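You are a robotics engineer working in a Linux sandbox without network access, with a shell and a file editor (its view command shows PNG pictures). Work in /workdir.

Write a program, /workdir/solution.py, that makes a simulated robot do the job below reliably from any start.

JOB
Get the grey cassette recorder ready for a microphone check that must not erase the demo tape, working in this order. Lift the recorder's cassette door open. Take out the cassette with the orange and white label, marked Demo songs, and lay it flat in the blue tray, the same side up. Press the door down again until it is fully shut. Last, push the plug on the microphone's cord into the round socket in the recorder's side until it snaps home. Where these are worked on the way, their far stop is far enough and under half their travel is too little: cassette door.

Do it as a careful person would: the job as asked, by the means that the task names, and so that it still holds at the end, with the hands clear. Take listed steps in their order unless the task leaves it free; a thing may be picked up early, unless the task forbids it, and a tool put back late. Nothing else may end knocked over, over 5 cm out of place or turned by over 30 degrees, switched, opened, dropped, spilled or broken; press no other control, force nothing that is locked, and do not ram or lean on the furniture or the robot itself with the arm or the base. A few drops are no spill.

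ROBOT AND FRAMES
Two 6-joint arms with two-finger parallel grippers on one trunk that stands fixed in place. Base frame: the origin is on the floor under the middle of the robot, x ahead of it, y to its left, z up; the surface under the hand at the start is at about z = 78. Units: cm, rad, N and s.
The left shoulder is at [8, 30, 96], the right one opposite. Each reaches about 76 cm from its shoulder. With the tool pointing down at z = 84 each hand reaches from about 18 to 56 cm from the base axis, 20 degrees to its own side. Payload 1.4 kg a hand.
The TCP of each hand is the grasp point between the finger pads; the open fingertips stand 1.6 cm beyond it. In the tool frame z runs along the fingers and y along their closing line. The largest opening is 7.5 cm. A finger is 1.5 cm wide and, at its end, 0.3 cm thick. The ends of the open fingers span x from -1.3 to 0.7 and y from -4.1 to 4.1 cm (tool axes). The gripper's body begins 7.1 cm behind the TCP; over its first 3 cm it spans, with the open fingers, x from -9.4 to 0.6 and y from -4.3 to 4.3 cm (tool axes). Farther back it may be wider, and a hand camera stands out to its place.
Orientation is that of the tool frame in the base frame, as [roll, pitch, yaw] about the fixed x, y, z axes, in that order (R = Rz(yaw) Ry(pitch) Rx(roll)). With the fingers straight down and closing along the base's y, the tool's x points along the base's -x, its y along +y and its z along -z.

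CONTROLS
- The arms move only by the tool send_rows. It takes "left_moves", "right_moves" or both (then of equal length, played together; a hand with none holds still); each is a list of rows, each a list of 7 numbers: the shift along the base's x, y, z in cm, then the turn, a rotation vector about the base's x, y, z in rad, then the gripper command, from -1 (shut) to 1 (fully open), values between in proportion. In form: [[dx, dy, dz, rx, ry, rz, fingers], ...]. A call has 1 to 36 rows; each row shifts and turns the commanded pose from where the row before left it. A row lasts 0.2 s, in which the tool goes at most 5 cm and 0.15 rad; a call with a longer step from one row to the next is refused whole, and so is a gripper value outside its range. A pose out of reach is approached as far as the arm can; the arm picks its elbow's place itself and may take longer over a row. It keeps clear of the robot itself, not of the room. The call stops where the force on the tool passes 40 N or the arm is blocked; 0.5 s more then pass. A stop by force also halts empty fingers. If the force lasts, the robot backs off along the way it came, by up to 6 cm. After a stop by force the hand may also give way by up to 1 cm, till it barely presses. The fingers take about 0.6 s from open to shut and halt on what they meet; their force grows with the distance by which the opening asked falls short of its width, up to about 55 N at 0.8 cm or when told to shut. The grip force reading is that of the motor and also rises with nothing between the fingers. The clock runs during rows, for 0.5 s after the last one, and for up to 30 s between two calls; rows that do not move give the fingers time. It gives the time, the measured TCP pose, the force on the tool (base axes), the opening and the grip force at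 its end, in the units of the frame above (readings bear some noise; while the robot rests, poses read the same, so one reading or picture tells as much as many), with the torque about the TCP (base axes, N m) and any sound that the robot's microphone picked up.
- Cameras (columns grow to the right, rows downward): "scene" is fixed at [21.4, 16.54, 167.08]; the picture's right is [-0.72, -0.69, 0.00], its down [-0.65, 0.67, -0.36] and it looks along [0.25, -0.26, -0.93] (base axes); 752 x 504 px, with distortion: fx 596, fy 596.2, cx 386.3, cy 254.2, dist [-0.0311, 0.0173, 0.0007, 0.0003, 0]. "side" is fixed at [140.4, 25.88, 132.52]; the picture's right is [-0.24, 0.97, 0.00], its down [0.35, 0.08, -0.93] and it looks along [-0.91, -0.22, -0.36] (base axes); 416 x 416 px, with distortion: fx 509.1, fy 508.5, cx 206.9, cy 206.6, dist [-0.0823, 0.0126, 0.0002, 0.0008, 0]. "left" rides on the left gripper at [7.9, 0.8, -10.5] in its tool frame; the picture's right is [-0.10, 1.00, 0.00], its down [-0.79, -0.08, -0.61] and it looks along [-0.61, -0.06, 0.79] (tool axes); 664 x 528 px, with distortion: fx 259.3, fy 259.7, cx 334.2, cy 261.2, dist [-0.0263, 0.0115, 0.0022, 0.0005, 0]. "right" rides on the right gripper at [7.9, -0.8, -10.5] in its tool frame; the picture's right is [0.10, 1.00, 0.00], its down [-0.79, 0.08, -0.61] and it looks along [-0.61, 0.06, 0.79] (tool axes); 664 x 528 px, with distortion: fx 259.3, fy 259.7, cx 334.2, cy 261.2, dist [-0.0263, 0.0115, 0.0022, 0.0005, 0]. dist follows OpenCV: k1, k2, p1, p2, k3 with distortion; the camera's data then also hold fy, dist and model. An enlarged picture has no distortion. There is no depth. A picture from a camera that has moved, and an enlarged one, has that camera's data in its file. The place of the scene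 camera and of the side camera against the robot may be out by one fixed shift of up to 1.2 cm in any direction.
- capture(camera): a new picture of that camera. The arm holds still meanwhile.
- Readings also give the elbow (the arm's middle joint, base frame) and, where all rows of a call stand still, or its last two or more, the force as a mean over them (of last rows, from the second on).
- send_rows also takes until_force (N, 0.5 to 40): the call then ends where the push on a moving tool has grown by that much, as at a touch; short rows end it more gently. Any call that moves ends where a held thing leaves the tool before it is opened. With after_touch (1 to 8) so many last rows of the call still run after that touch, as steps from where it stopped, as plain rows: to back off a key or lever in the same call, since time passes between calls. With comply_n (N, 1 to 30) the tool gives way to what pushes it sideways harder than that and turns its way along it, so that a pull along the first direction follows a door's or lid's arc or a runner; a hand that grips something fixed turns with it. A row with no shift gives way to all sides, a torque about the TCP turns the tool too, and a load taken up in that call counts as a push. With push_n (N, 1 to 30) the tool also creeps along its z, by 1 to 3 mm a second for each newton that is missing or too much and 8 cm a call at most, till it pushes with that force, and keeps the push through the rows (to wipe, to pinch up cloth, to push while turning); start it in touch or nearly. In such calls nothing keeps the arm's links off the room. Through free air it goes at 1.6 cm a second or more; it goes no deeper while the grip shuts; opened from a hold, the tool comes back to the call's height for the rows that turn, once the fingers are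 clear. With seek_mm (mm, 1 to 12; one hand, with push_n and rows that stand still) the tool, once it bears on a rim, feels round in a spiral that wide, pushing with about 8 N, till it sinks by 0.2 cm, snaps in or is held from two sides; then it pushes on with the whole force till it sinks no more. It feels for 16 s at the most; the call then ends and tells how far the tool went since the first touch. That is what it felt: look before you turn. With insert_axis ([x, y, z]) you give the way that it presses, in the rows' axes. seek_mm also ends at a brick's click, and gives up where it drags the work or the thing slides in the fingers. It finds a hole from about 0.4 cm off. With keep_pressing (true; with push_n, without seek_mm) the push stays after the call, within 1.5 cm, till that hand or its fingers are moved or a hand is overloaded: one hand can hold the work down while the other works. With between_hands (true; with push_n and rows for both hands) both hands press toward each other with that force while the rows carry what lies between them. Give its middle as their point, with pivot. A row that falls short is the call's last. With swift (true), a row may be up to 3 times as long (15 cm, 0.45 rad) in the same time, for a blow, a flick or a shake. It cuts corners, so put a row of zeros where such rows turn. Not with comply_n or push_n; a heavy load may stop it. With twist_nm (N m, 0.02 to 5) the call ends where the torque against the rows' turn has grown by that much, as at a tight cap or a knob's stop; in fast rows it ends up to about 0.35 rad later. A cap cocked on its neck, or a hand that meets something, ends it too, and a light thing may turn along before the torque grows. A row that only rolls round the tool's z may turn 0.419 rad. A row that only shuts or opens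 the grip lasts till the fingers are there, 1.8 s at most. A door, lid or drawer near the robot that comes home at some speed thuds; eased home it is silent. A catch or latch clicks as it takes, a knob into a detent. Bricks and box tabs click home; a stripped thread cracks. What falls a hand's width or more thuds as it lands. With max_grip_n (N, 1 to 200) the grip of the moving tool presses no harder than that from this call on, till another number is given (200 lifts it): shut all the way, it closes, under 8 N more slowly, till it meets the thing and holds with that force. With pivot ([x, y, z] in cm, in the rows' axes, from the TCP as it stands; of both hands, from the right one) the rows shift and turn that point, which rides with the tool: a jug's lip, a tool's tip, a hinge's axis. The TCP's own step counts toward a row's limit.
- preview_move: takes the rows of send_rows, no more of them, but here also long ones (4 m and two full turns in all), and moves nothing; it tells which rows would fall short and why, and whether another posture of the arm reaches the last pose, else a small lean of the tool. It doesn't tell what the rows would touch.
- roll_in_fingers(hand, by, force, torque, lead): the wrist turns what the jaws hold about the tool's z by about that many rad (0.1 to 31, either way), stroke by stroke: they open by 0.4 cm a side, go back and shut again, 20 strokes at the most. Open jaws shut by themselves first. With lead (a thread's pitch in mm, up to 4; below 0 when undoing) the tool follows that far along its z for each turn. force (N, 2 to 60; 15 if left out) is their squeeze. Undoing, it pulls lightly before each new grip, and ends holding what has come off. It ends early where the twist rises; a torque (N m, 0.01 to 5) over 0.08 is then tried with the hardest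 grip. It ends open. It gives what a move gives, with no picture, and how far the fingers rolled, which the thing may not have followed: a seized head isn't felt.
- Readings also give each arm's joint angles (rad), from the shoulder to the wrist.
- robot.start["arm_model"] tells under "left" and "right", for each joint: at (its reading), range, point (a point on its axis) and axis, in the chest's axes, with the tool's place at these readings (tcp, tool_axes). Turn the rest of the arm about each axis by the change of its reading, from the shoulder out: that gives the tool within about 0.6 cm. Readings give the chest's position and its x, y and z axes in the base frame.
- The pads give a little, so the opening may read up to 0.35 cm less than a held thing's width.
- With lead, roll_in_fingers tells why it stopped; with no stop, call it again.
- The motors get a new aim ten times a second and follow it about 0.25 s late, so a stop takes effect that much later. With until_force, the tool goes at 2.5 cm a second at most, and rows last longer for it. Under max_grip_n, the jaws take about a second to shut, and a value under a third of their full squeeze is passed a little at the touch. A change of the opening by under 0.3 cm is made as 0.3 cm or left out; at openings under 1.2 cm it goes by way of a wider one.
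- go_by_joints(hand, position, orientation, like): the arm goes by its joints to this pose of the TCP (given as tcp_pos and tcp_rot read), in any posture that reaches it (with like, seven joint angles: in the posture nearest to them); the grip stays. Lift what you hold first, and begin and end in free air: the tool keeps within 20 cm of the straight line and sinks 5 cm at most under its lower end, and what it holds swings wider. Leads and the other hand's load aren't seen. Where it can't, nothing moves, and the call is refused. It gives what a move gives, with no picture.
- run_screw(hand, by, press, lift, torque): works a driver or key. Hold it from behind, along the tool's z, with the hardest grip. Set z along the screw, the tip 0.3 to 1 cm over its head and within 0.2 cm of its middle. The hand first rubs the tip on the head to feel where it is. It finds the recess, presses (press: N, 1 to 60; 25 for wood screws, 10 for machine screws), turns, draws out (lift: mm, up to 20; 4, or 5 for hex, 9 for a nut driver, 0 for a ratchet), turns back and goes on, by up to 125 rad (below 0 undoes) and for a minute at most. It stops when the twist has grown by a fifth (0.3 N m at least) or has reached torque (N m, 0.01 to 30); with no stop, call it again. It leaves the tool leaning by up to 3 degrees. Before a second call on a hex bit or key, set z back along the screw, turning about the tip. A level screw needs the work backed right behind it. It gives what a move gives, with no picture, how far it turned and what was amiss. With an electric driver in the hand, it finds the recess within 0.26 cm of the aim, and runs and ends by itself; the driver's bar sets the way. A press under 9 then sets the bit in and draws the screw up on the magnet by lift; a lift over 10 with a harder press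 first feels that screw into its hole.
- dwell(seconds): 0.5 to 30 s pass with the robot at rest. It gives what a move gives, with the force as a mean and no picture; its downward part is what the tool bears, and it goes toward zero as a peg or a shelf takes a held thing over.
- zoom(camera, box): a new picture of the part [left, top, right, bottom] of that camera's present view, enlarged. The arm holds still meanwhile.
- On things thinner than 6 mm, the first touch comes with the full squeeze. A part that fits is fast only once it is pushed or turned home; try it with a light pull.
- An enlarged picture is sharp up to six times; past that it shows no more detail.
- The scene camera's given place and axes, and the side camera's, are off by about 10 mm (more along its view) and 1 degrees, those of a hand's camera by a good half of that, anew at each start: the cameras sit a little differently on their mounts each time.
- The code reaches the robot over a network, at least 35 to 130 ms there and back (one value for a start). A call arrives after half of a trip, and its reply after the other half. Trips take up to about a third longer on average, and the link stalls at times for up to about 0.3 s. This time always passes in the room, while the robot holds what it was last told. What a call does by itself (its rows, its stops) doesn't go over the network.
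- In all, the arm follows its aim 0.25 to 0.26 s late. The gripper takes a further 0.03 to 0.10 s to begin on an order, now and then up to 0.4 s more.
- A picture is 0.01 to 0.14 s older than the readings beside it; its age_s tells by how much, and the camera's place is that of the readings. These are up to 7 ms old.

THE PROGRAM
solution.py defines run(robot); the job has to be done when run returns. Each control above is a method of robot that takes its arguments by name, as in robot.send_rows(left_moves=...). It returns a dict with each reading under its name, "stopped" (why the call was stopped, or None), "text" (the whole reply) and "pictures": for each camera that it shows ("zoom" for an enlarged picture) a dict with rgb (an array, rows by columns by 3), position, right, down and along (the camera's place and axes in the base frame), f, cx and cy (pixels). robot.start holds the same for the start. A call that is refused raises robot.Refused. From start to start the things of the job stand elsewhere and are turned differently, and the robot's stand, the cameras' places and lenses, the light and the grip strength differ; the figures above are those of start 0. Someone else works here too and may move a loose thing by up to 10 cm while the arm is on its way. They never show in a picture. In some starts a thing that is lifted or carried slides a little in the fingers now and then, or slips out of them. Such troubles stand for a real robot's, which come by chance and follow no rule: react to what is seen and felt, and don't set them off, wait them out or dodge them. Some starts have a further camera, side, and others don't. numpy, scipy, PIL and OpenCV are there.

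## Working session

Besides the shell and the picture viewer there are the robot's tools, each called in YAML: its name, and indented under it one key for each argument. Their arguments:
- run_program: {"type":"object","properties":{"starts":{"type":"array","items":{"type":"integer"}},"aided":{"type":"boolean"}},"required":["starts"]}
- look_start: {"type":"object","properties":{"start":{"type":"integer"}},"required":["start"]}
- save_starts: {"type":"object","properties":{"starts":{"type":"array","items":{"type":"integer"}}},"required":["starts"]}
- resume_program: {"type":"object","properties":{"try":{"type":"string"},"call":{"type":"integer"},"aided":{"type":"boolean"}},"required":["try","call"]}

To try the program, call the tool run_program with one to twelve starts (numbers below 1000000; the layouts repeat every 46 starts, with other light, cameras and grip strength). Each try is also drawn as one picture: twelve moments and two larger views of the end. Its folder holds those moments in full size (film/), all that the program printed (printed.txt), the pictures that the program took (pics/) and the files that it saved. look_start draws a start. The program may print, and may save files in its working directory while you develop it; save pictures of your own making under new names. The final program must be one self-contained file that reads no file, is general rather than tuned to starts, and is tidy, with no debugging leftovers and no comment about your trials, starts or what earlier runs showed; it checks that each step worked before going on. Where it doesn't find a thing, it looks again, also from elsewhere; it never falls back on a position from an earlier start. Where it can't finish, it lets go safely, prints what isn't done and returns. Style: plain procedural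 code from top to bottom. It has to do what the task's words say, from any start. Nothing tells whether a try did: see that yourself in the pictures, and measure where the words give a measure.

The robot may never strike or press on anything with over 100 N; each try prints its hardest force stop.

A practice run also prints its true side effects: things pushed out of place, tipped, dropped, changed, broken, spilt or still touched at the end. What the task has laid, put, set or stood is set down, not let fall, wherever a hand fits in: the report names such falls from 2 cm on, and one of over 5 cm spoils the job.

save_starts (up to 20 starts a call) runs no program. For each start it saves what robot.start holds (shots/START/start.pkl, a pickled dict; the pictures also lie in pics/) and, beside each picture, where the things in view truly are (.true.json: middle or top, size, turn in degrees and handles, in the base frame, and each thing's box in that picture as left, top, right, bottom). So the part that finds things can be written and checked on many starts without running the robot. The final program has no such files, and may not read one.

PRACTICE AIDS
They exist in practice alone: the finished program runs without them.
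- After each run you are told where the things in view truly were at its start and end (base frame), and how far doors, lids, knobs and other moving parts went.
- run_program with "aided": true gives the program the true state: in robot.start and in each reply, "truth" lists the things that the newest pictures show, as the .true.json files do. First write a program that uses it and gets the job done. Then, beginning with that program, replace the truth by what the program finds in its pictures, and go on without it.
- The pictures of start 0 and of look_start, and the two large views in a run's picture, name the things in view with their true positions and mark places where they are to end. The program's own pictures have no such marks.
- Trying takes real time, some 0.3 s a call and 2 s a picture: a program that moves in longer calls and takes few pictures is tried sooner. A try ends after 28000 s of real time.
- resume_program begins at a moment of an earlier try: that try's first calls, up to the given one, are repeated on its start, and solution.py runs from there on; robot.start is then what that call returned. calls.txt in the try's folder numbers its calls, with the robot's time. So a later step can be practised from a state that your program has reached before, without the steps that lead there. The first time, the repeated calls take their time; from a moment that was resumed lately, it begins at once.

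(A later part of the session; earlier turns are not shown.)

```bash
cd /workdir && ls && wc -l p*.py dbg.py && cat p4_job.py
```

```text
ba.py
bf.py
build.sh
crop.py
dbg.py
dev.py
doorres.pkl
dump.py
e1.py
e2.py
e3.py
e4.py
e5.py
e6.py
e7.py
e_base.py
ed.py
er.py
final.sh
kin.py
lg.py
mkres.py
mkset.py
mont.py
ortho.py
p0_head.py
p1_vision.py
p2_motion.py
p3_look.py
p4_job.py
pics
rc.pkl
runs
set.pkl
shots
sm.py
solution.py
start0
summ.py
t1.py
t10.py
t10b.py
t11.py
t12.py
t13.py
t14.py
t15.py
t16.py
t17.py
t18.py
t19.py
t2.py
t20.py
t21.py
t22.py
t23.py
t24.py
t25.py
t26.py
t27.py
t28.py
t29.py
t3.py
t30.py
t31.py
t4.py
t5.py
t6.py
t7.py
t8.py
t9.py
v
   77 p0_head.py
  407 p1_vision.py
  215 p2_motion.py
  177 p3_look.py
  486 p4_job.py
   95 dbg.py
 1457 total


# ---------------------------------------------------------------- the cassette

def holds(hand, cassette, backs, leans=(0.0,)):
    """The ways in which a hand can hold the cassette by its long sides at this pose, back from
    its middle: each with its awkwardness, the fingers' tilt, back, and the tool's pose on the cassette."""
    found = []
    for end, back, lean, tilt in product((0, np.pi), backs, leans, radians(np.arange(15, 66, 5))):
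        grip = frame(rotvec=(0, 0, end)) @ frame((0, 0, 3.2 * abs(lean)), (lean, 0, 0))
        grip = grip @ tool_pose((-back, 0, -0.3), 0, tilt)
        knob = apply(inv(cassette @ grip) @ things["recorder"], KNOB)
        spare = margin(hand, cassette @ grip)
        if spare > 0.8 and (abs(abs(knob[1]) - 3.7) > 1.5 or np.hypot(knob[0], knob[2] - 1) > 2.2):
            found.append((tilt + 0.05 * back + 3 * abs(lean) + 0.15 * max(4 - spare, 0), tilt, back, grip))
    return found


def release_hold(options, tilt):
    """The best hold for setting down a cassette that was gripped at tilt, with its awkwardness.
    The two tilts may differ, as the cassette pivots in the fingers when it lands."""
    return min(((cost + 1.5 * abs(other - tilt), grip) for cost, other, _, grip in options),
               key=lambda option: option[0], default=(np.inf, None))


def plan_pick(source, target):
    """The easiest pick from which the cassette can be set down at the target: awkwardness, hand and hold."""
    best = np.inf, None, None
    for hand, back in product(arms, (2.0, 3.3)):
        picks = holds(hand, source, [back])
        releases = holds(hand, target, [back], LEANS) if picks else []
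        for cost, tilt, _, grip in picks:
            best = min(best, (cost + release_hold(releases, tilt)[0], hand, grip), key=lambda plan: plan[0])
    return best


def holding(hand, name):
    return arms[hand]["grip"] == -1 and abs(now[hand + "_width"] - GRIPPED[name]) < 0.35


def hover_pose(hand, pose):
    """Far enough above a pose for the camera to see the recorder well."""
    return above(hand, pose, max(DESK + 10 - apply(pose, TIP)[2], 7))


def pick_cassette(robot, hand, grip, widest=6.65):
    """Close the fingers on the cassette. Tells whether they hold it."""
    reach_out(robot, hand, hover_pose(hand, things["cassette"] @ grip), OPENING)
    if not sight(robot, hand, "cassette") or lies_in_well() and door_is_shut():
        return False
    pose = things["cassette"] @ grip
    if margin(hand, pose) < 0:
        return False
    move(robot, hand, raised(pose, 2.5), 0.4)
    if home_in(robot, hand, "cassette") and glide(robot, hand, pose, DOWN) < 0.35:
        set_grip(robot, hand, 0, 25)
        note("gripped")
        if 5.95 < now[hand + "_width"] < widest:
            return True
        set_grip(robot, hand, OPENING)
    del things["cassette"]
    rise(robot, hand, 5)
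    return False


def check_hold(view, hand, grip):
    """The tool's pose on the held cassette as the view shows it; the cassette is then hidden in that view."""
    pose = hand_pose(hand) @ inv(grip)
    pivot = pose @ frame(grip[:3, 3])
    seen, support = fit(view, CASSETTE, pose, pivot, (0.4, 0.08, 0.15, 0.015, 0.1, 0.015), search=1000)
    note("cassette held", view, seen, support, gap(np.eye(4), inv(pose) @ seen))
    pose = seen if support > 0.6 else pose
    hide(view, apply(pose, list(product((-5.1, 5.1), (-3.3, 3.3), (-0.5, 0.5)))))
    return inv(pose) @ hand_pose(hand)


def landing(hand, grip, target):
    """The tool's pose to set the cassette, held so, down at the target, or None."""
    back = -apply(grip, TIP)[0] * np.sign(grip[0, 2])
    release = release_hold(holds(hand, target, [back], LEANS), np.arccos(-grip[2, 2]))[1]
    return None if release is None else target @ release


def set_down(robot, hand, pose, within=np.inf):
    """Lower what the hand holds until it rests, and let go. Tells whether it did:
    the hand keeps hold if it comes to rest more than within above the pose."""
    height = glide(robot, hand, raised(pose, 0.5), DOWN, push=4.0) + 0.5     # firm enough to pivot it level
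    if height < 0.6:
        height = glide(robot, hand, raised(pose, -0.4), DOWN, push=1.0) - 0.4
    if height < within:
        set_grip(robot, hand, now[hand + "_width"] + 0.6)
    rise(robot, hand, 3)
    return height < within


def in_tray():
    """The pose of a cassette that lies in the middle of the tray."""
    return things["tray"] @ frame((0, 0, 0.7))


def deliver(robot, hand, grip, target, height, to_tray):
    """Carry the held cassette over the target, and watch it and the tray while setting it down.
    Returns the pose at which it was let go, or None."""
    for _ in range(3):
        pose = landing(hand, grip, target)
        if pose is None or not holding(hand, "cassette"):
            break
        travel(robot, hand, above(hand, pose, 6), height)
        if not holding(hand, "cassette"):
            break
        view = take_view(robot, hand)
        grip = check_hold(view, hand, grip)
        if to_tray:
            if not recognise(robot, view, "tray"):
                break
            moved, target = norm(gap(target, in_tray())[:2]) > 3, in_tray()
            pose = landing(hand, grip, target)
            if moved or pose is None:
                continue
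        move(robot, hand, raised(pose, 3.2), 0.4, pace=1.5)
        if not holding(hand, "cassette"):
            break
        view = take_view(robot, hand)
        grip = check_hold(view, hand, grip)
        pose = landing(hand, grip, target)
        if pose is None or to_tray and not home_in(robot, hand, "tray", view):
            continue
        if set_down(robot, hand, pose, within=0.9):
            return target
    return None


def carry_cassette(robot, target, to_tray):
    """One attempt to bring the cassette to the target pose. If it can't go there, it is put back."""
    _, hand, grip = plan_pick(things["cassette"], target)
    note("plan", None, None, None, hand, None if grip is None else np.degrees(np.arccos(-grip[2, 2])))
    if hand is None:
        turn_cassette(robot)
    elif pick_cassette(robot, hand, grip):
        start = hand_pose(hand)
        height = 8.5 if crosses_recorder(things.pop("cassette"), target) else 5.0
        rise(robot, hand, 3)
        laid = deliver(robot, hand, grip, target, height, to_tray)
        if laid is not None:
            things["cassette"] = laid
            move(robot, hand, above(hand, hand_pose(hand), 7))
            view = look(robot, hand)
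            for name in ("cassette", "tray") if to_tray else ("cassette",):
                recognise(robot, view, name)
        elif holding(hand, "cassette"):
            note("PUTBACK")
            travel(robot, hand, raised(start, 2.5), height)
            set_down(robot, hand, start)
        else: note("LOST")


def crosses_recorder(source, target):
    """Whether the straight way between two poses comes near the recorder."""
    way = apply(inv(things["recorder"]), np.linspace(source[:3, 3], target[:3, 3], 20))
    return ((np.abs(way[:, 0]) < 12.5) & (np.abs(way[:, 1]) < 17)).any()


def turn_cassette(robot):
    """Where no hand can line up with the cassette, grip it askew and turn it on the spot."""
    start, best = things["cassette"], (0.5, None)
    for hand, end, skew, tilt in product(arms, (0, np.pi), np.arange(-0.28, 0.29, 0.07), radians([35, 45, 55, 60, 65])):
        grip = frame(rotvec=(0, 0, end)) @ frame((-2.5, 0, 0), (0, 0, skew)) @ tool_pose((0.5, 0, -0.3), 0, tilt)
        turned = start @ frame(rotvec=(0, 0, 0.55 * np.sign(skew)))
        spare = min(margin(hand, start @ grip), margin(hand, turned @ grip), 2.5)
        if abs(skew) > 0.03 and spare > 0.5:
            best = max(best, (spare + 2 - 7 * abs(skew), (hand, grip, skew)), key=lambda plan: plan[0])
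    if best[1] is None:
        raise Unfinished("the cassette lies out of reach")
    hand, grip, skew = best[1]
    note("turn", None, None, None, hand, skew, np.degrees(np.arccos(-grip[2, 2])), best[0])
    if pick_cassette(robot, hand, grip, widest=7.25):
        start, held = things.pop("cassette"), hand_pose(hand)
        for share in (0.33, 0.67, 1.0):
            turn = start @ frame((0, 0, 0.3), (0, 0, 0.55 * share * np.sign(skew))) @ inv(start)
            move(robot, hand, turn @ held, 0.5, pace=1.0)
        set_down(robot, hand, raised(turn @ held, -0.3))


def lies_in_well():
    x, y, z = apply(inv(things["recorder"]), things["cassette"][:3, 3])
    return abs(x) < 2 and abs(y + 2) < 2 and z < 5.1


def lies_on_recorder():
    return things["cassette"][2, 3] > DESK + 3.5 and not lies_in_well()


def lies_in_tray():
    pose = inv(in_tray()) @ things["cassette"]
    note("in tray", None, None, None, gap(np.eye(4), pose))
    corners = apply(pose, list(product((-5, 5), (-3.2, 3.2), [0])))
    return (np.abs(corners) < (6.7, 4.4, 0.7)).all()


def parking_place(robot):
    go_home(robot)
    spots, room = free_spots(take_view(robot, "scene"))
    worth = np.minimum(room, 2.5) - 0.1 * norm(spots - things["recorder"][:3, 3] + [12, 6, 0], axis=1)
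    for spot in spots[np.argsort(-worth)]:
        place = frame(spot + [0, 0, 0.45])
        if all(release_hold(holds(hand, place, [2.0]), radians(60))[0] < np.inf for hand in arms):
            return place
    raise Unfinished("there is no free place on the desk for the cassette")


def clear_door(robot):
    """Set the cassette aside if it lies on the recorder; one that can't be seen lies under the door."""
    if not seek(robot, "cassette"):
        return True
    if lies_on_recorder():
        carry_cassette(robot, parking_place(robot), to_tray=False)
    return "cassette" in things and not lies_on_recorder()


def stow_cassette(robot):
    locate(robot, "tray")
    locate(robot, "cassette")
    if not lies_in_tray():
        carry_cassette(robot, in_tray(), to_tray=True)
    return "cassette" in things and "tray" in things and lies_in_tray()


# ---------------------------------------------------------------- the door

def lever_pose(angle, spot, width):
    """The right hand, rolled so that its lower finger lies flat, with that finger's corner at a spot of the door."""
    tilt = np.interp(angle, radians([8, 45]), radians([56, 75]))
    return tool_pose(apply(door_pose(angle), spot), yaw_of(things["recorder"]) + radians(26), tilt, radians(70),
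                     np.add(TIP, (0, -width / 2, 0)))


def measure_door(robot, hand):
    """Take the door's angle from the hand's camera and, with the hand away, from above."""
    views = [look(robot, hand, 0.6)]
    go_home(robot)
    views.append(enlarged(robot, take_view(robot, "scene"), apply(things["recorder"], (0, -2, 8)), 12))
    things["door"] = find_door_angle(views)
    for view in views: note("door", view, door_pose(things["door"]))


def lift_tab(robot):
    """Slip a fingertip under the door's tab from the side, and lift the door ajar. Tells whether it got there."""
    beside, under = lever_pose(0, (-3.2, -6.8, 5.0), 3.0), lever_pose(0, (-1.3, -6.55, 5.1), 3.0)
    move(robot, "right", raised(beside, 1.9), 0.3)
    look(robot, "right", 0.3)
    move(robot, "right", raised(beside, 1.6), 0.3)
    level = glide(robot, "right", beside, DOWN, push=1.3)      # the fingertip finds the recorder's top by touch
    if level > 0.6 or glide(robot, "right", raised(under, level), things["recorder"][:3, 0], push=1.5) > 1.2:
        move(robot, "right", raised(beside, 0.6), 0.5)
        rise(robot, "right", 5)
        return False
    creep(robot, "right", lever_pose(radians(7), (-1.2, -6.5, 5.55), 3.0), UP, push=5.0)     # until the catch gives
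    for angle in radians([17, 25, 35]):
        move(robot, "right", lever_pose(angle, (-1.0, -6.55, 5.55), 3.0), 0.35, pace=1.0)
    move(robot, "right", lever_pose(radians(30), (-2.5, -9.0, 5.5), 3.0), pace=1.0)
    things["door"] = radians(35)
    return True


def open_door(robot):
    """Lift the door by its tab; then reach under it with shut fingers and swing it up to its stop."""
    sweep = [(20, -8.5), (20, -4.6), (35, -4.6), (50, -4.0), (65, -3.5), (78, -3.5), (90, -3.5), (99, -3.5)]
    sweep = [lever_pose(radians(angle), (-3.0, y, 5.55), 0.3) for angle, y in sweep]
    reach_out(robot, "right", above("right", lever_pose(0, (-3.0, -6.85, 5.38), 3.0), 6), 3.0)
    if not look(robot, "right")["placed"]:
        return False
    if min(reach_margin("right", pose) for pose in sweep) < -0.5:
        raise Unfinished("the door is out of reach")
    if things["door"] > radians(32) or lift_tab(robot):
        set_grip(robot, "right", 0.3)
        for pose in sweep:
            if not move(robot, "right", pose, 0.5, pace=1.0) and now["stopped"]:
                break
            note("sweep", None, None, None, gap(hand_pose("right"), pose))
        things["door"] = radians(99)
        shift(robot, "right", things["recorder"][:3, :3] @ (0, -4, 0), pace=1.0)
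        shift(robot, "right", things["recorder"][:3, :3] @ (-6, -2, 1))
    measure_door(robot, "right")
    return things["door"] > radians(88)


def shut_door(robot):
    """Sweep the door down with the shut fingers of the left hand, and press it home."""
    spot, heading = np.array([-3.5, -4.2, 6.0]), yaw_of(things["recorder"]) - radians(35)
    for tilt in radians([45, 50, 55, 60, 65]):
        pushing = lambda angle: tool_pose(apply(door_pose(angle), spot), heading, tilt)
        if min(reach_margin("left", pushing(angle)) for angle in (0, 0.5, 1.0)) > 3:
            break
    behind = frame((0, 2, 0)) @ pushing(radians(100))
    reach_out(robot, "left", frame((-5, 3, 3)) @ behind, 0.3)
    if not look(robot, "left")["placed"]:
        return False
    move(robot, "left", behind)
    for angle in radians([90, 70, 50, 30, 14]):
        move(robot, "left", pushing(angle), 0.6, pace=1.0)
    things["door"] = 0.0
    glide(robot, "left", raised(pushing(0), -1.0), DOWN, push=1.5)
    shift(robot, "left", 1.5 * UP)
    arms["left"]["grip"] = 1.0
    move(robot, "left", above("left", pushing(0), 8))
    measure_door(robot, "left")
    return door_is_shut()


# ---------------------------------------------------------------- the plug

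def socket_pose(grip, depth):
    """The left tool's pose with the pin's tip this deep in the socket, rolled about the pin towards the shoulder."""
    return things["recorder"] @ frame(SOCKET) @ frame((depth - 4.3, 0, 0), (-0.6, 0, 0)) @ grip


def pick_plug(robot, grip):
    """Take the plug by its barrel and lift it. Tells whether the left hand holds it."""
    if margin("left", things["plug"] @ grip) < -1:
        raise Unfinished("the plug is out of reach")
    reach_out(robot, "left", hover_pose("left", things["plug"] @ grip), OPENING)
    if not sight(robot, "left", "plug"):
        return False
    pose = things["plug"] @ grip
    arms["left"]["grip"] = 0.0
    move(robot, "left", raised(pose, 2.5), 0.4)
    view = enlarged(robot, take_view(robot, "left"), apply(things["plug"], (1, 0, 0)), 4.5)
    if home_in(robot, "left", "plug", view) and glide(robot, "left", pose, DOWN) < 0.3:
        set_grip(robot, "left", 0)
    rise(robot, "left", 2.5)
    return holding("left", "plug")


def hold_recorder(robot):
    """Press the recorder on the desk by its shut door with the right hand. Tells whether it does."""
    poses = [things["recorder"] @ tool_pose((x, -4.3, 6.0), radians(50), tilt, radians(20))
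             for x, tilt in product((0.5, -2, -4), radians([50, 57, 64]))]
    pose = max(poses, key=lambda option: min(margin("right", option), 2.5))
    arms["right"].update(out=True, grip=1.0)
    travel(robot, "right", above("right", pose, 7))
    if not look(robot, "right")["placed"]:
        return False
    arms["right"]["grip"] = -1.0
    for push in (5.5, 4.3, 3.0):       # an arm that leads too far counts as blocked and stops pressing
        move(robot, "right", raised(pose, 1.5), 0.5)
        left = creep(robot, "right", raised(pose, -2.0), DOWN, push, force=15)
        if not now["stopped"]:
            break
    note("pressing", None, None, None, gap(hand_pose("right"), pose), lead("right"))
    return 0.7 < left < 2.7 and not now["stopped"]


def aim_pin(robot, grip):
    """Before the socket, see where the hole and the pin truly are. Returns the tool's pose on the plug, or None."""
    peep = socket_pose(grip, -2.2) @ frame((0, 0.3, 0))      # from here the hole shows between the fingers
    move(robot, "left", peep, 0.25, pace=1.5)
    hole = things["recorder"] @ frame(SOCKET)
    view = enlarged(robot, take_view(robot, "left"), hole[:3, 3], 3.0)
    seen, support = fit(view, socket_outline, things["recorder"], hole, (0.1, 0.35, 0.35, 0.02, 0, 0), search=1000)
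    note("socket", view, seen, support, gap(hole, seen @ frame(SOCKET)))
    if support < 0.3:
        return None
    correct_hand("left", view, things["recorder"] @ inv(seen))
    plug = hand_pose("left") @ inv(grip)
    seen, support = fit(view, pin_outline, plug, plug, (0.15, 0.05, 0.1, 0, 0.08, 0.03), search=1000)
    note("pin", view, seen, support, gap(np.eye(4), inv(plug) @ seen))
    return inv(seen) @ hand_pose("left") if support > 0.25 else grip


def seat_plug(robot, grip):
    """Bring the plug lightly up to the socket. Tells whether the socket guides it: then it can't be nudged down."""
    axes = things["recorder"][:3, :3]
    for side in (0.0, 0.3, -0.3):
        line = frame(axes @ (0, side, 0.2))
        if side:
            move(robot, "left", line @ socket_pose(grip, 0.5), 0.3)
        if not 0.8 < creep(robot, "left", line @ socket_pose(grip, 4.5), axes[:, 0], push=1.0) < 2.2:
            return False
        shift(robot, "left", axes @ (0.6, 0, -1.8), pace=0.4)
        sunk = gap(hand_pose("left"), socket_pose(grip, 0))[2]
        note("seat", None, None, None, gap(socket_pose(grip, 0), hand_pose("left"))[:3])
        if now["stopped"]:
            return False
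        if sunk < 0.65:
            shift(robot, "left", UP)
            return True
        shift(robot, "left", axes @ (-2.5, 0, 1.8), pace=0.6)
    return False


def push_plug_home(robot, grip):
    """Tells whether the plug snapped in or holds against a light pull; else it is drawn out again.
    The firm push is aimed towards the recorder's middle, so that the recorder doesn't slew."""
    axes = things["recorder"][:3, :3]
    if seat_plug(robot, grip):
        beyond = frame(1.3 * axes[:, 0]) @ hand_pose("left")
        creep(robot, "left", beyond, axes[:, 0], push=5.0, aside=0.15 * axes[:, 1])
        home = snapped()
        ease_off(robot, "left")
        if home:
            return True
    return glide(robot, "left", socket_pose(grip, -1.5), -axes[:, 0], push=3.0) > 3.3


def plug_in(robot):
    locate(robot, "plug")
    grip, home = tool_pose((-0.3, 0, -0.42), 0, radians(35)), False
    if pick_plug(robot, grip):
        move(robot, "left", raised(socket_pose(grip, -3), 5))
        if hold_recorder(robot) and holding("left", "plug"):
            look(robot, "left", 0.6)
            aimed = aim_pin(robot, grip)
            home = aimed is not None and push_plug_home(robot, aimed)
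        ease_off(robot, "right")
        rise(robot, "right", 6)
        go_home(robot, ["right"])
        if not home and holding("left", "plug"):
            move(robot, "left", raised(things["plug"] @ grip, 2.5), 0.4, pace=1.5)
            glide(robot, "left", things["plug"] @ grip, DOWN, push=3.0)
    things.pop("plug", None)
    if arms["left"]["grip"] < 0.5:
        set_grip(robot, "left", 4.0)
        rise(robot, "left", 7)
    return home and is_plugged_in(robot)


def is_plugged_in(robot):
    """Whether the barrel, dark or light against what lies behind it, shows where it does when the plug is home."""
    set_grip(robot, "left", OPENING)
    home = things["recorder"] @ frame(SOCKET) @ frame((-1.5, 0, 0))
    view = enlarged(robot, look(robot, "left", 0.6), home[:3, 3], 4.5)
    seen, support = fit(view, lambda view, pose: rod_outline(view, BARREL, pose), home, home,
                        (0.5, 0.15, 0.1, 0, 0.02, 0.03), search=400)
    note("plug home", view, seen, support, gap(home, seen))
    return support > 0.17 and (inv(home) @ seen)[0, 3] > -0.6


# ---------------------------------------------------------------- the job

def take_bearings(robot):
    """Let each hand see the recorder, which ties its readings to the other cameras."""
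    for hand in arms:
        for offset in ((0, -2), (-6, 3)):
            if not arms[hand]["placed"]:
                look_out(robot, hand, offset)
    return all(arm["placed"] for arm in arms.values())


def let_go(robot):
    """Set down whatever a hand still holds, and take the hands away."""
    for hand in arms:
        if arms[hand]["grip"] == -1 and now[hand + "_width"] > 0.7:
            set_down(robot, hand, raised(hand_pose(hand), DESK - apply(hand_pose(hand), TIP)[2]))
    go_home(robot)


def run(robot):
    steps = [(take_bearings, 3, "find the recorder"),
             (clear_door, 8, "clear the door"),
             (open_door, 5, "open the door"),
             (stow_cassette, 8, "lay the cassette in the tray"),
             (shut_door, 5, "shut the door"),
             (plug_in, 6, "plug the microphone in")]
    now.update(robot.start)
    things.clear()
    things.update({"scene camera": np.eye(4), "door": 0.0})
    for hand in SHOULDERS:
        arms[hand] = {"shift": np.zeros(3), "turn": np.eye(3), "mount": np.eye(4), "grip": 1.0,
                      "command": read_pose(hand), "out": False, "placed": False}
    try:
        for hand in arms:
            calibrate_camera(robot, hand)
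        survey_recorder(robot)
        while steps:
            step, attempts, _ = steps[0]
            for _ in range(attempts):
                note("STEP " + steps[0][2])
                if step(robot):
                    break
                survey_recorder(robot)
            else:
                raise Unfinished(f"{attempts} attempts failed")
            del steps[0]
    except (Unfinished, robot.Refused) as trouble:
        print(f"Stopped: {trouble}. Not done: " + ", ".join(name for *_, name in steps) + ".")
    let_go(robot)
```

```bash
cd /workdir && cat p0_head.py p2_motion.py dbg.py build.sh final.sh mkres.py
```

```text
"""Ready the cassette recorder for a microphone check: open its door, lay the demo
cassette in the blue tray, shut the door and plug the microphone in.

A cassette that lies on the shut door is first set aside on the desk, since it would
fall off as the door rises. Things are found by fitting outline models to the pictures,
and the same fits tell where each hand truly is. Lengths are in cm, angles in rad.
"""
from itertools import product

import cv2
import numpy as np
from numpy import radians
from numpy.linalg import inv, norm
from scipy.ndimage import gaussian_filter1d
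from scipy.spatial.transform import Rotation

DESK = 78.0
SHOULDERS = {"left": np.array([6.0, 30.0, 96.0]), "right": np.array([6.0, -30.0, 96.0])}
WORK_AREA = np.array([50.0, 0.0, DESK])     # the middle of what the two arms reach
OPENING = 7.5
TIP = (0.65, 0.0, 1.45)     # midway between the fingertips' corners on the camera's side (tool frame)

# Tints: how a part's colour differs from what surrounds it, as weights on red, green and blue.
LIGHT, DARK = (0.33, 0.33, 0.33), (-0.33, -0.33, -0.33)
RED, NOT_WOOD, BLUISH = (1.0, -1.0, 0.0), (-0.8, 0.0, 0.4), (-0.25, 0.0, 0.65)

# Models are lists of rounded boxes: middle, half size of the core, rounding radius, tint.
# A box without a tint only hides what lies behind it.
# The recorder's frame lies on the desk under its middle, with the socket towards -x.
RECORDER = [((0, 0, 2.2), (6.98, 11.9, 1.9), 0.5, NOT_WOOD),
            ((0, 0, 0.25), (9, 14, 0.3), 0, None),
            ((0, 0, 4.7), (7.14, 12.12, 0.2), 0.1, None),
            ((0, 0, 5.0), (7.22, 12.2, 0), 0, BLUISH),
            ((-4.0, -8.25, 5.02), (2.5, 0.6, 0), 0, LIGHT),
            ((-5.1, -10.54, 5.28), (1.1, 0.92, 0.27), 0.12, RED)]
RECORDER += [((x, -10.54, 5.28), (1.1, 0.92, 0.27), 0.12, LIGHT) for x in (-1.7, 1.7, 5.1)]
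RECORDER += [((0, y, 5.0), (6.0, 0.14, 0), 0, DARK) for y in (5.1, 8.1, 11.1)]
DOOR = [((0, -1.75, 5.48), (5.87, 4.28, 0.34), 0.1, DARK),
        ((0, -6.64, 5.87), (1.98, 0.52, 0.13), 0, DARK)]
HINGE, KNOB, SOCKET = (0, 2.4, 5.6), (5.2, -8.0, 6.2), (-7.68, -3.0, 2.4)
CASSETTE = [((0, 0, 0), (4.86, 3.06, 0.33), 0.12, DARK),
            ((0, 0.655, 0.46), (4.4, 2.065, 0), 0, LIGHT),
            ((0, 0.185, 0.46), (4.4, 1.095, 0), 0, RED)]
TRAY = [((0, 0, 0.7), (6.3, 4.05, 0.5), 0.2, NOT_WOOD)]

# The plug is a row of rods along x, pin ahead: from, to, radius, tint, ends that show.
PLUG = [(-1.8, 1.8, 0.6, DARK, (-1, 1)), (1.8, 4.3, 0.27, NOT_WOOD, (1,)), (-2.6, -1.8, 0.33, DARK, ())]
BARREL = [(-1.8, 1.4, 0.6, DARK, (-1,)), (-1.8, 1.4, 0.6, LIGHT, ()), (-2.6, -1.8, 0.3, DARK, ())]
PIN = [(3.0, 4.3, 0.29, BLUISH, (1,))]

# One finger's outline as its camera sees it (tool frame, y from the pad), and points for each stretch.
FINGER = [(-3.15, 0.0, -2.02), (-1.65, -0.06, -0.09), (-0.41, -0.06, 1.31), (0.59, -0.04, 1.35),
          (0.72, 0.2, 1.25), (0.77, 0.65, -1.49), (0.85, 1.52, -3.81)]
FINGER_POINTS = (8, 8, 8, 4, 14, 10)

# The hand's outermost points (tool frame), each with the room that it needs.
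HAND_POINTS = [((8.7, 0, -12.7), 2.2)]
HAND_POINTS += [((x, y, z), room) for x, z, room in ((-9.4, -7.1, 1.0), (0.6, -7.1, 1.0), (-3.2, -2.0, 0.4))
                for y in (-4.3, 4.3)]

# The share of a thing's outline that a picture must show for the thing to count as seen.
SURE = {"recorder": 0.45, "cassette": 0.5, "tray": 0.45, "plug": 0.5}

# The opening of the fingers when they hold a thing.
GRIPPED = {"cassette": 6.3, "plug": 1.05}

UP, DOWN = np.array([0, 0, 1.0]), np.array([0, 0, -1.0])
LEANS = (0.0, -0.08, 0.08, -0.16, 0.16)     # sideways leans that gain reach when the cassette is set down

now = {}        # the latest readings
arms = {}       # for each hand: the corrections to its readings and its camera, its grip, whether it is out
things = {}     # each thing's last seen pose, the door's angle and the scene camera's correction


class Unfinished(Exception):
    """The job can't be carried on."""



# ---------------------------------------------------------------- the arms

def tool_pose(spot, heading, tilt, roll=0.0, point=TIP):
    """The tool's pose with its point on the spot, its fingers leaning by tilt towards heading."""
    pose = frame(spot, Rotation.from_euler("ZYZ", [heading, np.pi - tilt, roll]).as_rotvec())
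    return pose @ frame(-np.asarray(point, float))


def raised(pose, height):
    return frame((0, 0, height)) @ pose


def inward(hand, pose):
    """The level direction from a pose to the hand's shoulder."""
    way = (SHOULDERS[hand] - pose[:3, 3]) * [1, 1, 0]
    return way / norm(way)


def above(hand, pose, height):
    """The pose raised, and drawn back and leaned as far as it takes to stay in reach."""
    back, least = inward(hand, pose), np.interp(norm(gap(frame(SHOULDERS[hand]), pose)[:2]), (40, 55), (0, 0.35))
    options = []
    for ease in np.linspace(0, 1, 6):
        lean = frame(pose[:3, 3], 0.03 * ease * height * np.cross(UP, back)) @ frame(-pose[:3, 3])
        options.append(frame(height * (UP + (least + 0.45 * ease) * back)) @ lean @ pose)
    return max(options, key=lambda option: min(reach_margin(hand, option), 2.0))


def leeway(hand, pose):
    """How far the arm is from full stretch (cm) and its joints from their limits (tenths of a rad) at a true pose."""
    axes = arms[hand]["turn"].T @ pose[:3, :3]
    wrist = pose[:3, 3] - arms[hand]["shift"] + axes @ (-4.4, 0, -16.63) - SHOULDERS[hand]
    axes = frame(rotvec=(0, 0, -np.arctan2(wrist[1], wrist[0])))[:3, :3] @ axes
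    pitch, side, roll = Rotation.from_matrix(axes[:, [2, 1, 0]] * [1, 1, -1]).as_euler("YZX")
    out, up = norm(wrist[:2]) - 2 - 7.4 * np.cos(pitch), wrist[2] + 7.4 * np.sin(pitch)
    upper, fore = 26.4, 25.2
    bend = np.arccos(np.clip((out ** 2 + up ** 2 - upper ** 2 - fore ** 2) / (2 * upper * fore), -1, 1))
    lean = np.arctan2(out, up) - np.arctan2(fore * np.sin(bend), upper + fore * np.cos(bend))
    nod = pitch - lean - bend + 1.33
    joints = 1.53 - abs(nod), 1.53 - abs(side), 2.05 - abs(roll), 2.8 - bend, lean - 0.04
    return upper + fore - np.hypot(out, up), 10 * min(joints)


def reach_margin(hand, pose):
    return min(leeway(hand, pose))


def margin(hand, pose):
    """The arm's reach margin at a true pose and just above it; none if the hand would touch anything."""
    boxes = [((0, 0, 0), (99, 99, 1.4)), ((0, 0, 3), (7.5, 12.5, 3))]
    boxes += [((0, 3, 10), (6, 2, 5.5))] * (not door_is_shut())
    points, rooms = zip(*HAND_POINTS)
    points = apply(inv(things["recorder"]) @ pose, points)
    if any((norm((np.abs(points - middle) - half).clip(0), axis=1) < rooms).any() for middle, half in boxes):
        return -np.inf
    return min(reach_margin(hand, pose), reach_margin(hand, raised(pose, 2.5)))


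def read_pose(hand):
    return frame(now[hand + "_tcp_pos"], Rotation.from_euler("xyz", now[hand + "_tcp_rot"]).as_rotvec())


def corrected(hand, pose):
    """A pose of the arm's own reckoning, corrected by what the hand's camera last saw."""
    true = frame(pose[:3, 3] + arms[hand]["shift"])
    true[:3, :3] = arms[hand]["turn"] @ pose[:3, :3]
    return true


def hand_pose(hand):
    return corrected(hand, read_pose(hand))


def correct_hand(hand, view, change):
    """Take in that a hand and its view truly lie displaced by change."""
    true, read = change @ hand_pose(hand), read_pose(hand)
    arms[hand].update(shift=true[:3, 3] - read[:3, 3], turn=true[:3, :3] @ read[:3, :3].T)
    view["pose"] = change @ view["pose"]


def gap(start, end):
    """The shift and the turn that lead from one pose to another."""
    return np.r_[end[:3, 3] - start[:3, 3], Rotation.from_matrix(end[:3, :3] @ start[:3, :3].T).as_rotvec()]


def lead(hand):
    """By how much the command is ahead of the tool, for the joints' friction or what the tool presses on."""
    return gap(read_pose(hand), arms[hand]["command"])


def play(robot, hand, steps, **options):
    """Send steps to the arm, each held back as far as it would take the command to the arm's full stretch."""
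    arm, rows = arms[hand], []
    for step in steps:
        command = frame(arm["command"][:3, 3] + step[:3], step[3:]) @ frame(-arm["command"][:3, 3]) @ arm["command"]
        command[:3, 3] += max(0.45 - leeway(hand, corrected(hand, command))[0], 0) * inward(hand, command)
        rows.append([*map(float, gap(arm["command"], command)), arm["grip"]])
        arm["command"] = command
    for first in range(0, len(rows), 36):
        reply = robot.send_rows(**{hand + "_moves": rows[first:first + 36]}, **options)
        now.clear()
        now.update(reply)
        heard(reply)
        if now["stopped"]:
            for other in arms:      # a stop sets both commands back to where the tools are
                arms[other]["command"] = read_pose(other)
            break


def shift(robot, hand, way, pace=3.0):
    """One straight move by a shift and a turn, at pace cm a row."""
    way = np.r_[way, np.zeros(6 - len(way))]
    count = int(max(norm(way[:3]) / pace, norm(way[3:]) / 0.12)) + 1
    play(robot, hand, [way / count] * count)


def move(robot, hand, target, within=0.8, pace=3.0):
    """Go straight to a pose and make up for the joints' lag. Tells whether the tool got there."""
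    far = norm(gap(hand_pose(hand), target)[:3]) > 8
    shift(robot, hand, gap(corrected(hand, arms[hand]["command"]) if far else hand_pose(hand), target), pace)
    aim = hand_pose(hand)[:3, 3]
    for _ in range(8):
        rest = gap(hand_pose(hand), target)
        if now["stopped"] or norm(rest[:3]) < within and norm(rest[3:]) < 0.02 + within / 20:
            return not now["stopped"]
        unanswered = aim - hand_pose(hand)[:3, 3]
        if norm(unanswered) > 2.3:
            shift(robot, hand, -unanswered)
            break
        step = rest * min(1, 0.8 / norm(rest[:3])) * [1, 1, 1, 0.5, 0.5, 0.5]
        aim += step[:3]
        shift(robot, hand, step, pace)
    note("MISS", None, None, None, hand, gap(hand_pose(hand), target))
    return False


def snapped():
    return "snap" in str(now.get("heard"))


def creep(robot, hand, target, way, push, force=30.0, aside=None):
    """Creep along a direction up to a pose, steering onto the line through it, or else pressing aside by so
    much a step. Ends early at a snap, at that force, or where the tool stalls while the command runs on by
    push. Returns the distance that is left."""
    rest = gap(hand_pose(hand), target)
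    left = rest[:3] @ way
    unanswered = -1.2       # the joints' friction swallows this much at first
    trace = []
    while left > 0.04 and unanswered < push:
        advance, before = min(0.3, left + 0.05), left
        steer = (0.6 * (rest[:3] - left * way)).clip(-0.4, 0.4) if aside is None else aside
        play(robot, hand, [np.r_[advance * way + steer, 0.4 * rest[3:].clip(-0.05, 0.05)]])
        rest = gap(hand_pose(hand), target)
        left = rest[:3] @ way
        unanswered = min(unanswered + 0.2, 0) if before - left > 0.4 * advance else unanswered + advance - before + left
        trace.append((advance, before - left, -way @ now[hand + "_contact_force"]))
        if now["stopped"] or snapped() or -way @ now[hand + "_contact_force"] > force:
            break
    note("creep", None, None, None, rest, lead(hand), Trace(trace))
    return left


def ease_off(robot, hand):
    """Take back most of the command's lead, so that the tool stays in place but no longer presses."""
    ahead = lead(hand)
    if norm(ahead[:3]) > 1.2:
        shift(robot, hand, -ahead * (1 - 0.8 / norm(ahead[:3])), pace=1.0)


def glide(robot, hand, target, way, push=2.0):
    """Creep up to a pose or a light touch. Returns the distance that is left."""
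    left = creep(robot, hand, target, way, push)
    if left > 0.04:
        ease_off(robot, hand)
    return left


def travel(robot, hand, target, height=13.0, within=0.8):
    """Go to a pose with the fingertips at least height above the desk on the way."""
    here = hand_pose(hand)
    stops = [above(hand, pose, DESK + height - apply(pose, TIP)[2]) for pose in (here, target)
             if apply(pose, TIP)[2] < DESK + height - 1 and norm(gap(here, target)[:2]) > 4]
    for stop in stops:
        move(robot, hand, stop, 1.5)
        if now["stopped"]:
            return False
    return move(robot, hand, target, within)


def go_home(robot, hands=tuple(SHOULDERS)):
    for hand in hands:
        if arms[hand]["out"]:
            home = tool_pose((36, 1.15 * SHOULDERS[hand][1], DESK + 13), 0, 0)
            travel(robot, hand, home, within=2.0)
            arms[hand]["out"] = False


def reach_out(robot, hand, target, width):
    """Bring a hand, opened to width, to a pose; the other hand makes way."""
    go_home(robot, [other for other in arms if other != hand])
    arms[hand].update(out=True, grip=2 * width / OPENING - 1)
    travel(robot, hand, target)


def set_grip(robot, hand, width, force=200):
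    arms[hand]["grip"] = float(np.clip(2 * width / OPENING - 1, -1, 1))
    play(robot, hand, np.zeros((5, 6)), max_grip_n=force)


def rise(robot, hand, height):
    start = hand_pose(hand)
    shift(robot, hand, 2.5 * UP, pace=0.5)
    move(robot, hand, above(hand, start, height), 0.7, pace=1.5)


import pickle
LOG = []
def note(tag, view=None, pose=None, support=None, *more):
    entry = dict(tag=tag, pose=pose, support=support, more=more, now={k: v for k, v in now.items() if k != "pictures"},
                 arms=pickle.loads(pickle.dumps(arms)), things=pickle.loads(pickle.dumps(things)))
    if view is not None:
        entry["view"] = {k: (v.astype(np.uint8) if k == "image" else v) for k, v in view.items() if isinstance(k, str) and k != "linear"}
    with open("log.pkl", "ab") as file:
        pickle.dump(entry, file)


def snap(robot, cam, spot, r, tag):
    if cam != "side":
        note(tag, enlarged(robot, take_view(robot, cam), np.array(spot, float), r))


def heard(reply):
    extra = [l for l in reply["text"].split("\n") if not l.startswith(("left", "right", "chest", "t:", "stops so")) and l.strip()]
    if extra:
        note("TEXT", None, None, None, " / ".join(extra)[:300], [k for k in reply if not k.startswith(("left", "right", "chest")) and k not in ("t", "text", "pictures", "stopped")])


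def Trace(t):
    return {"trace": np.array(t), "by": __import__("inspect").stack()[2].function + "/" + __import__("inspect").stack()[3].function}


def firm(robot, aside, steps=22, adv=0.3, rot=0.4):
    R = things["recorder"][:3, :3]; way = R[:, 0]
    target = hand_pose("left"); out = []
    for k in range(steps):
        rest = gap(hand_pose("left"), target)
        play(robot, "left", [np.r_[adv * way + R @ np.array(aside, float), rot * rest[3:].clip(-0.05, 0.05)]])
        g = gap(target, hand_pose("left"))
        out.append("%.2f,%.2f,%.2f %d,%d,%d r%d,%d" % (*g[:3], *np.round(now["left_contact_force"]), now["right_contact_force"][0], now["right_contact_force"][2]))
        if now["stopped"] or snapped() or g[0] > 1.6: break
    print(" | ".join(out), now.get("heard"), now["stopped"], lead("left").round(2))


def wiggle(robot, tag, size=1.2):
    start = hand_pose("left"); out = []
    for d in ((0, 1, 0), (0, -1, 0), (0, -1, 0), (0, 1, 0), (0, 0, 1), (0, 0, -1), (0, 0, -1), (0, 0, 1)):
        shift(robot, "left", size * np.array(d, float), pace=0.4)
        out.append("%.2f,%.2f,%.2f" % tuple(gap(start, hand_pose("left"))[:3]))
    print(tag, " | ".join(out), now.get("heard"))


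def probe(robot, grip, offsets):
    way = things["recorder"][:3, 0]
    for dy, dz in offsets:
        off = frame((0, dy, dz))
        move(robot, "left", off @ socket_pose(grip, 0.8), 0.3)
        left = creep(robot, "left", off @ socket_pose(grip, 4.7), way, 1.0)
        a = gap(socket_pose(grip, 0), hand_pose("left"))[:3]
        shift(robot, "left", (0.6, 0, -1.5), pace=0.4)
        b = gap(socket_pose(grip, 0), hand_pose("left"))[:3]
        print((dy, dz), a.round(2), b.round(2), now.get("heard"))
        shift(robot, "left", (-2.5, 0, 1.5), pace=0.6)


def angles(robot, grip, pitches):
    way = things["recorder"][:3, 0]
    for pitch in pitches:
        g = frame((1.5, 0, 0), (0, radians(pitch) * 0.825, radians(pitch) * 0.565)) @ frame((-1.5, 0, 0)) @ grip
        off = frame((0, -0.1, 0.1))
        move(robot, "left", off @ socket_pose(g, 0.0), 0.3)
        creep(robot, "left", off @ socket_pose(g, 4.7), way, 1.0)
        print(pitch, "stall", gap(socket_pose(g, 0), hand_pose("left")).round(2), now.get("heard"))
        if snapped(): return
        firm(robot, (0, 0, 0), 11)
        if snapped(): return
        ease_off(robot, "left")
        shift(robot, "left", (-2.5, 0, 0.5), pace=0.6)


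def jabs(robot, grip, sizes, back=0.35):
    way = things["recorder"][:3, 0]
    P = lambda t: print(t, gap(socket_pose(grip, 0), hand_pose("left"))[:3].round(2), lead("left")[:3].round(1), np.round(now["left_contact_force"]), now.get("heard"), now["stopped"], end=" | ")
    off = frame((0, -0.12, 0.05))
    move(robot, "left", off @ socket_pose(grip, 0.0), 0.3)
    creep(robot, "left", off @ socket_pose(grip, 4.7), way, 1.0); P("stall")
    seat = hand_pose("left")
    for size in sizes:
        if snapped(): return
        creep(robot, "left", frame(-(back + 0.1) * way) @ seat, -way, 3.0); P("back")
        play(robot, "left", [np.r_[size * way, 0, 0, 0]]); P("jab %s" % size); print()


def preload(robot, n):
    start = hand_pose("right"); out = []
    for k in range(n):
        play(robot, "right", [np.r_[-0.3 * start[:3, 2], 0, 0, 0]] + [np.zeros(6)] * 5)
        out.append("%.2f,%.2f,%.2f %.1f,%.1f,%.1f" % (*gap(start, hand_pose("right"))[:3], *now["right_contact_force"]))
    print(start[:3, 2].round(2), " | ".join(out), lead("right").round(2))
#!/bin/bash
cd /workdir; cat p0_head.py p1_vision.py p2_motion.py p3_look.py p4_job.py dbg.py "$@" > solution.py; python3 -m pyflakes solution.py 2>/dev/null; python3 -c "import ast;ast.parse(open('solution.py').read())"
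#!/bin/bash
# builds solution.py without the development notes
cd /workdir; cat p0_head.py p1_vision.py p2_motion.py p3_look.py p4_job.py | grep -vE '^\s*(note\(|heard\(|trace\b|else: note\(|for view in views: note\()' | python3 -c "
import sys,re
s=re.sub(r'\n{4,}','\n\n\n',sys.stdin.read()).rstrip()+'\n'
open('solution.py','w').write(s)"
python3 -c "import ast;ast.parse(open('solution.py').read())"; grep -nE 'note\(|heard\(|trace|snap\(' solution.py; awk 'length>120{print FILENAME": "FNR": "length}' solution.py; wc -l solution.py
# python3 mkres.py RUN idx "code": driver that restores my state at log entry idx; prints the call number
from lg import *
import base64,os
e=entries(sys.argv[1])[int(sys.argv[2])]
st=base64.b64encode(pickle.dumps((e['arms'],e['things']))).decode()
body=sys.argv[3].replace(';;','\n    ')
open('er.py','w').write(f'''

def run(robot):
    import base64
    now.update(robot.start);a,t=pickle.loads(base64.b64decode("{st}"));arms.update(a);[x.setdefault('command',read_pose(k)) for k,x in arms.items()];things.update(t)
    {body}
''')
os.system('./build.sh er.py')
d=sorted(glob.glob(f'runs/{sys.argv[1]}*'))[0]
c=[l.split() for l in open(d+'/calls.txt') if l[0].isdigit() and 'send_rows' in l]
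print(d,[x[0] for x in c if abs(float(x[1])-e['now']['t'])<.11])
```

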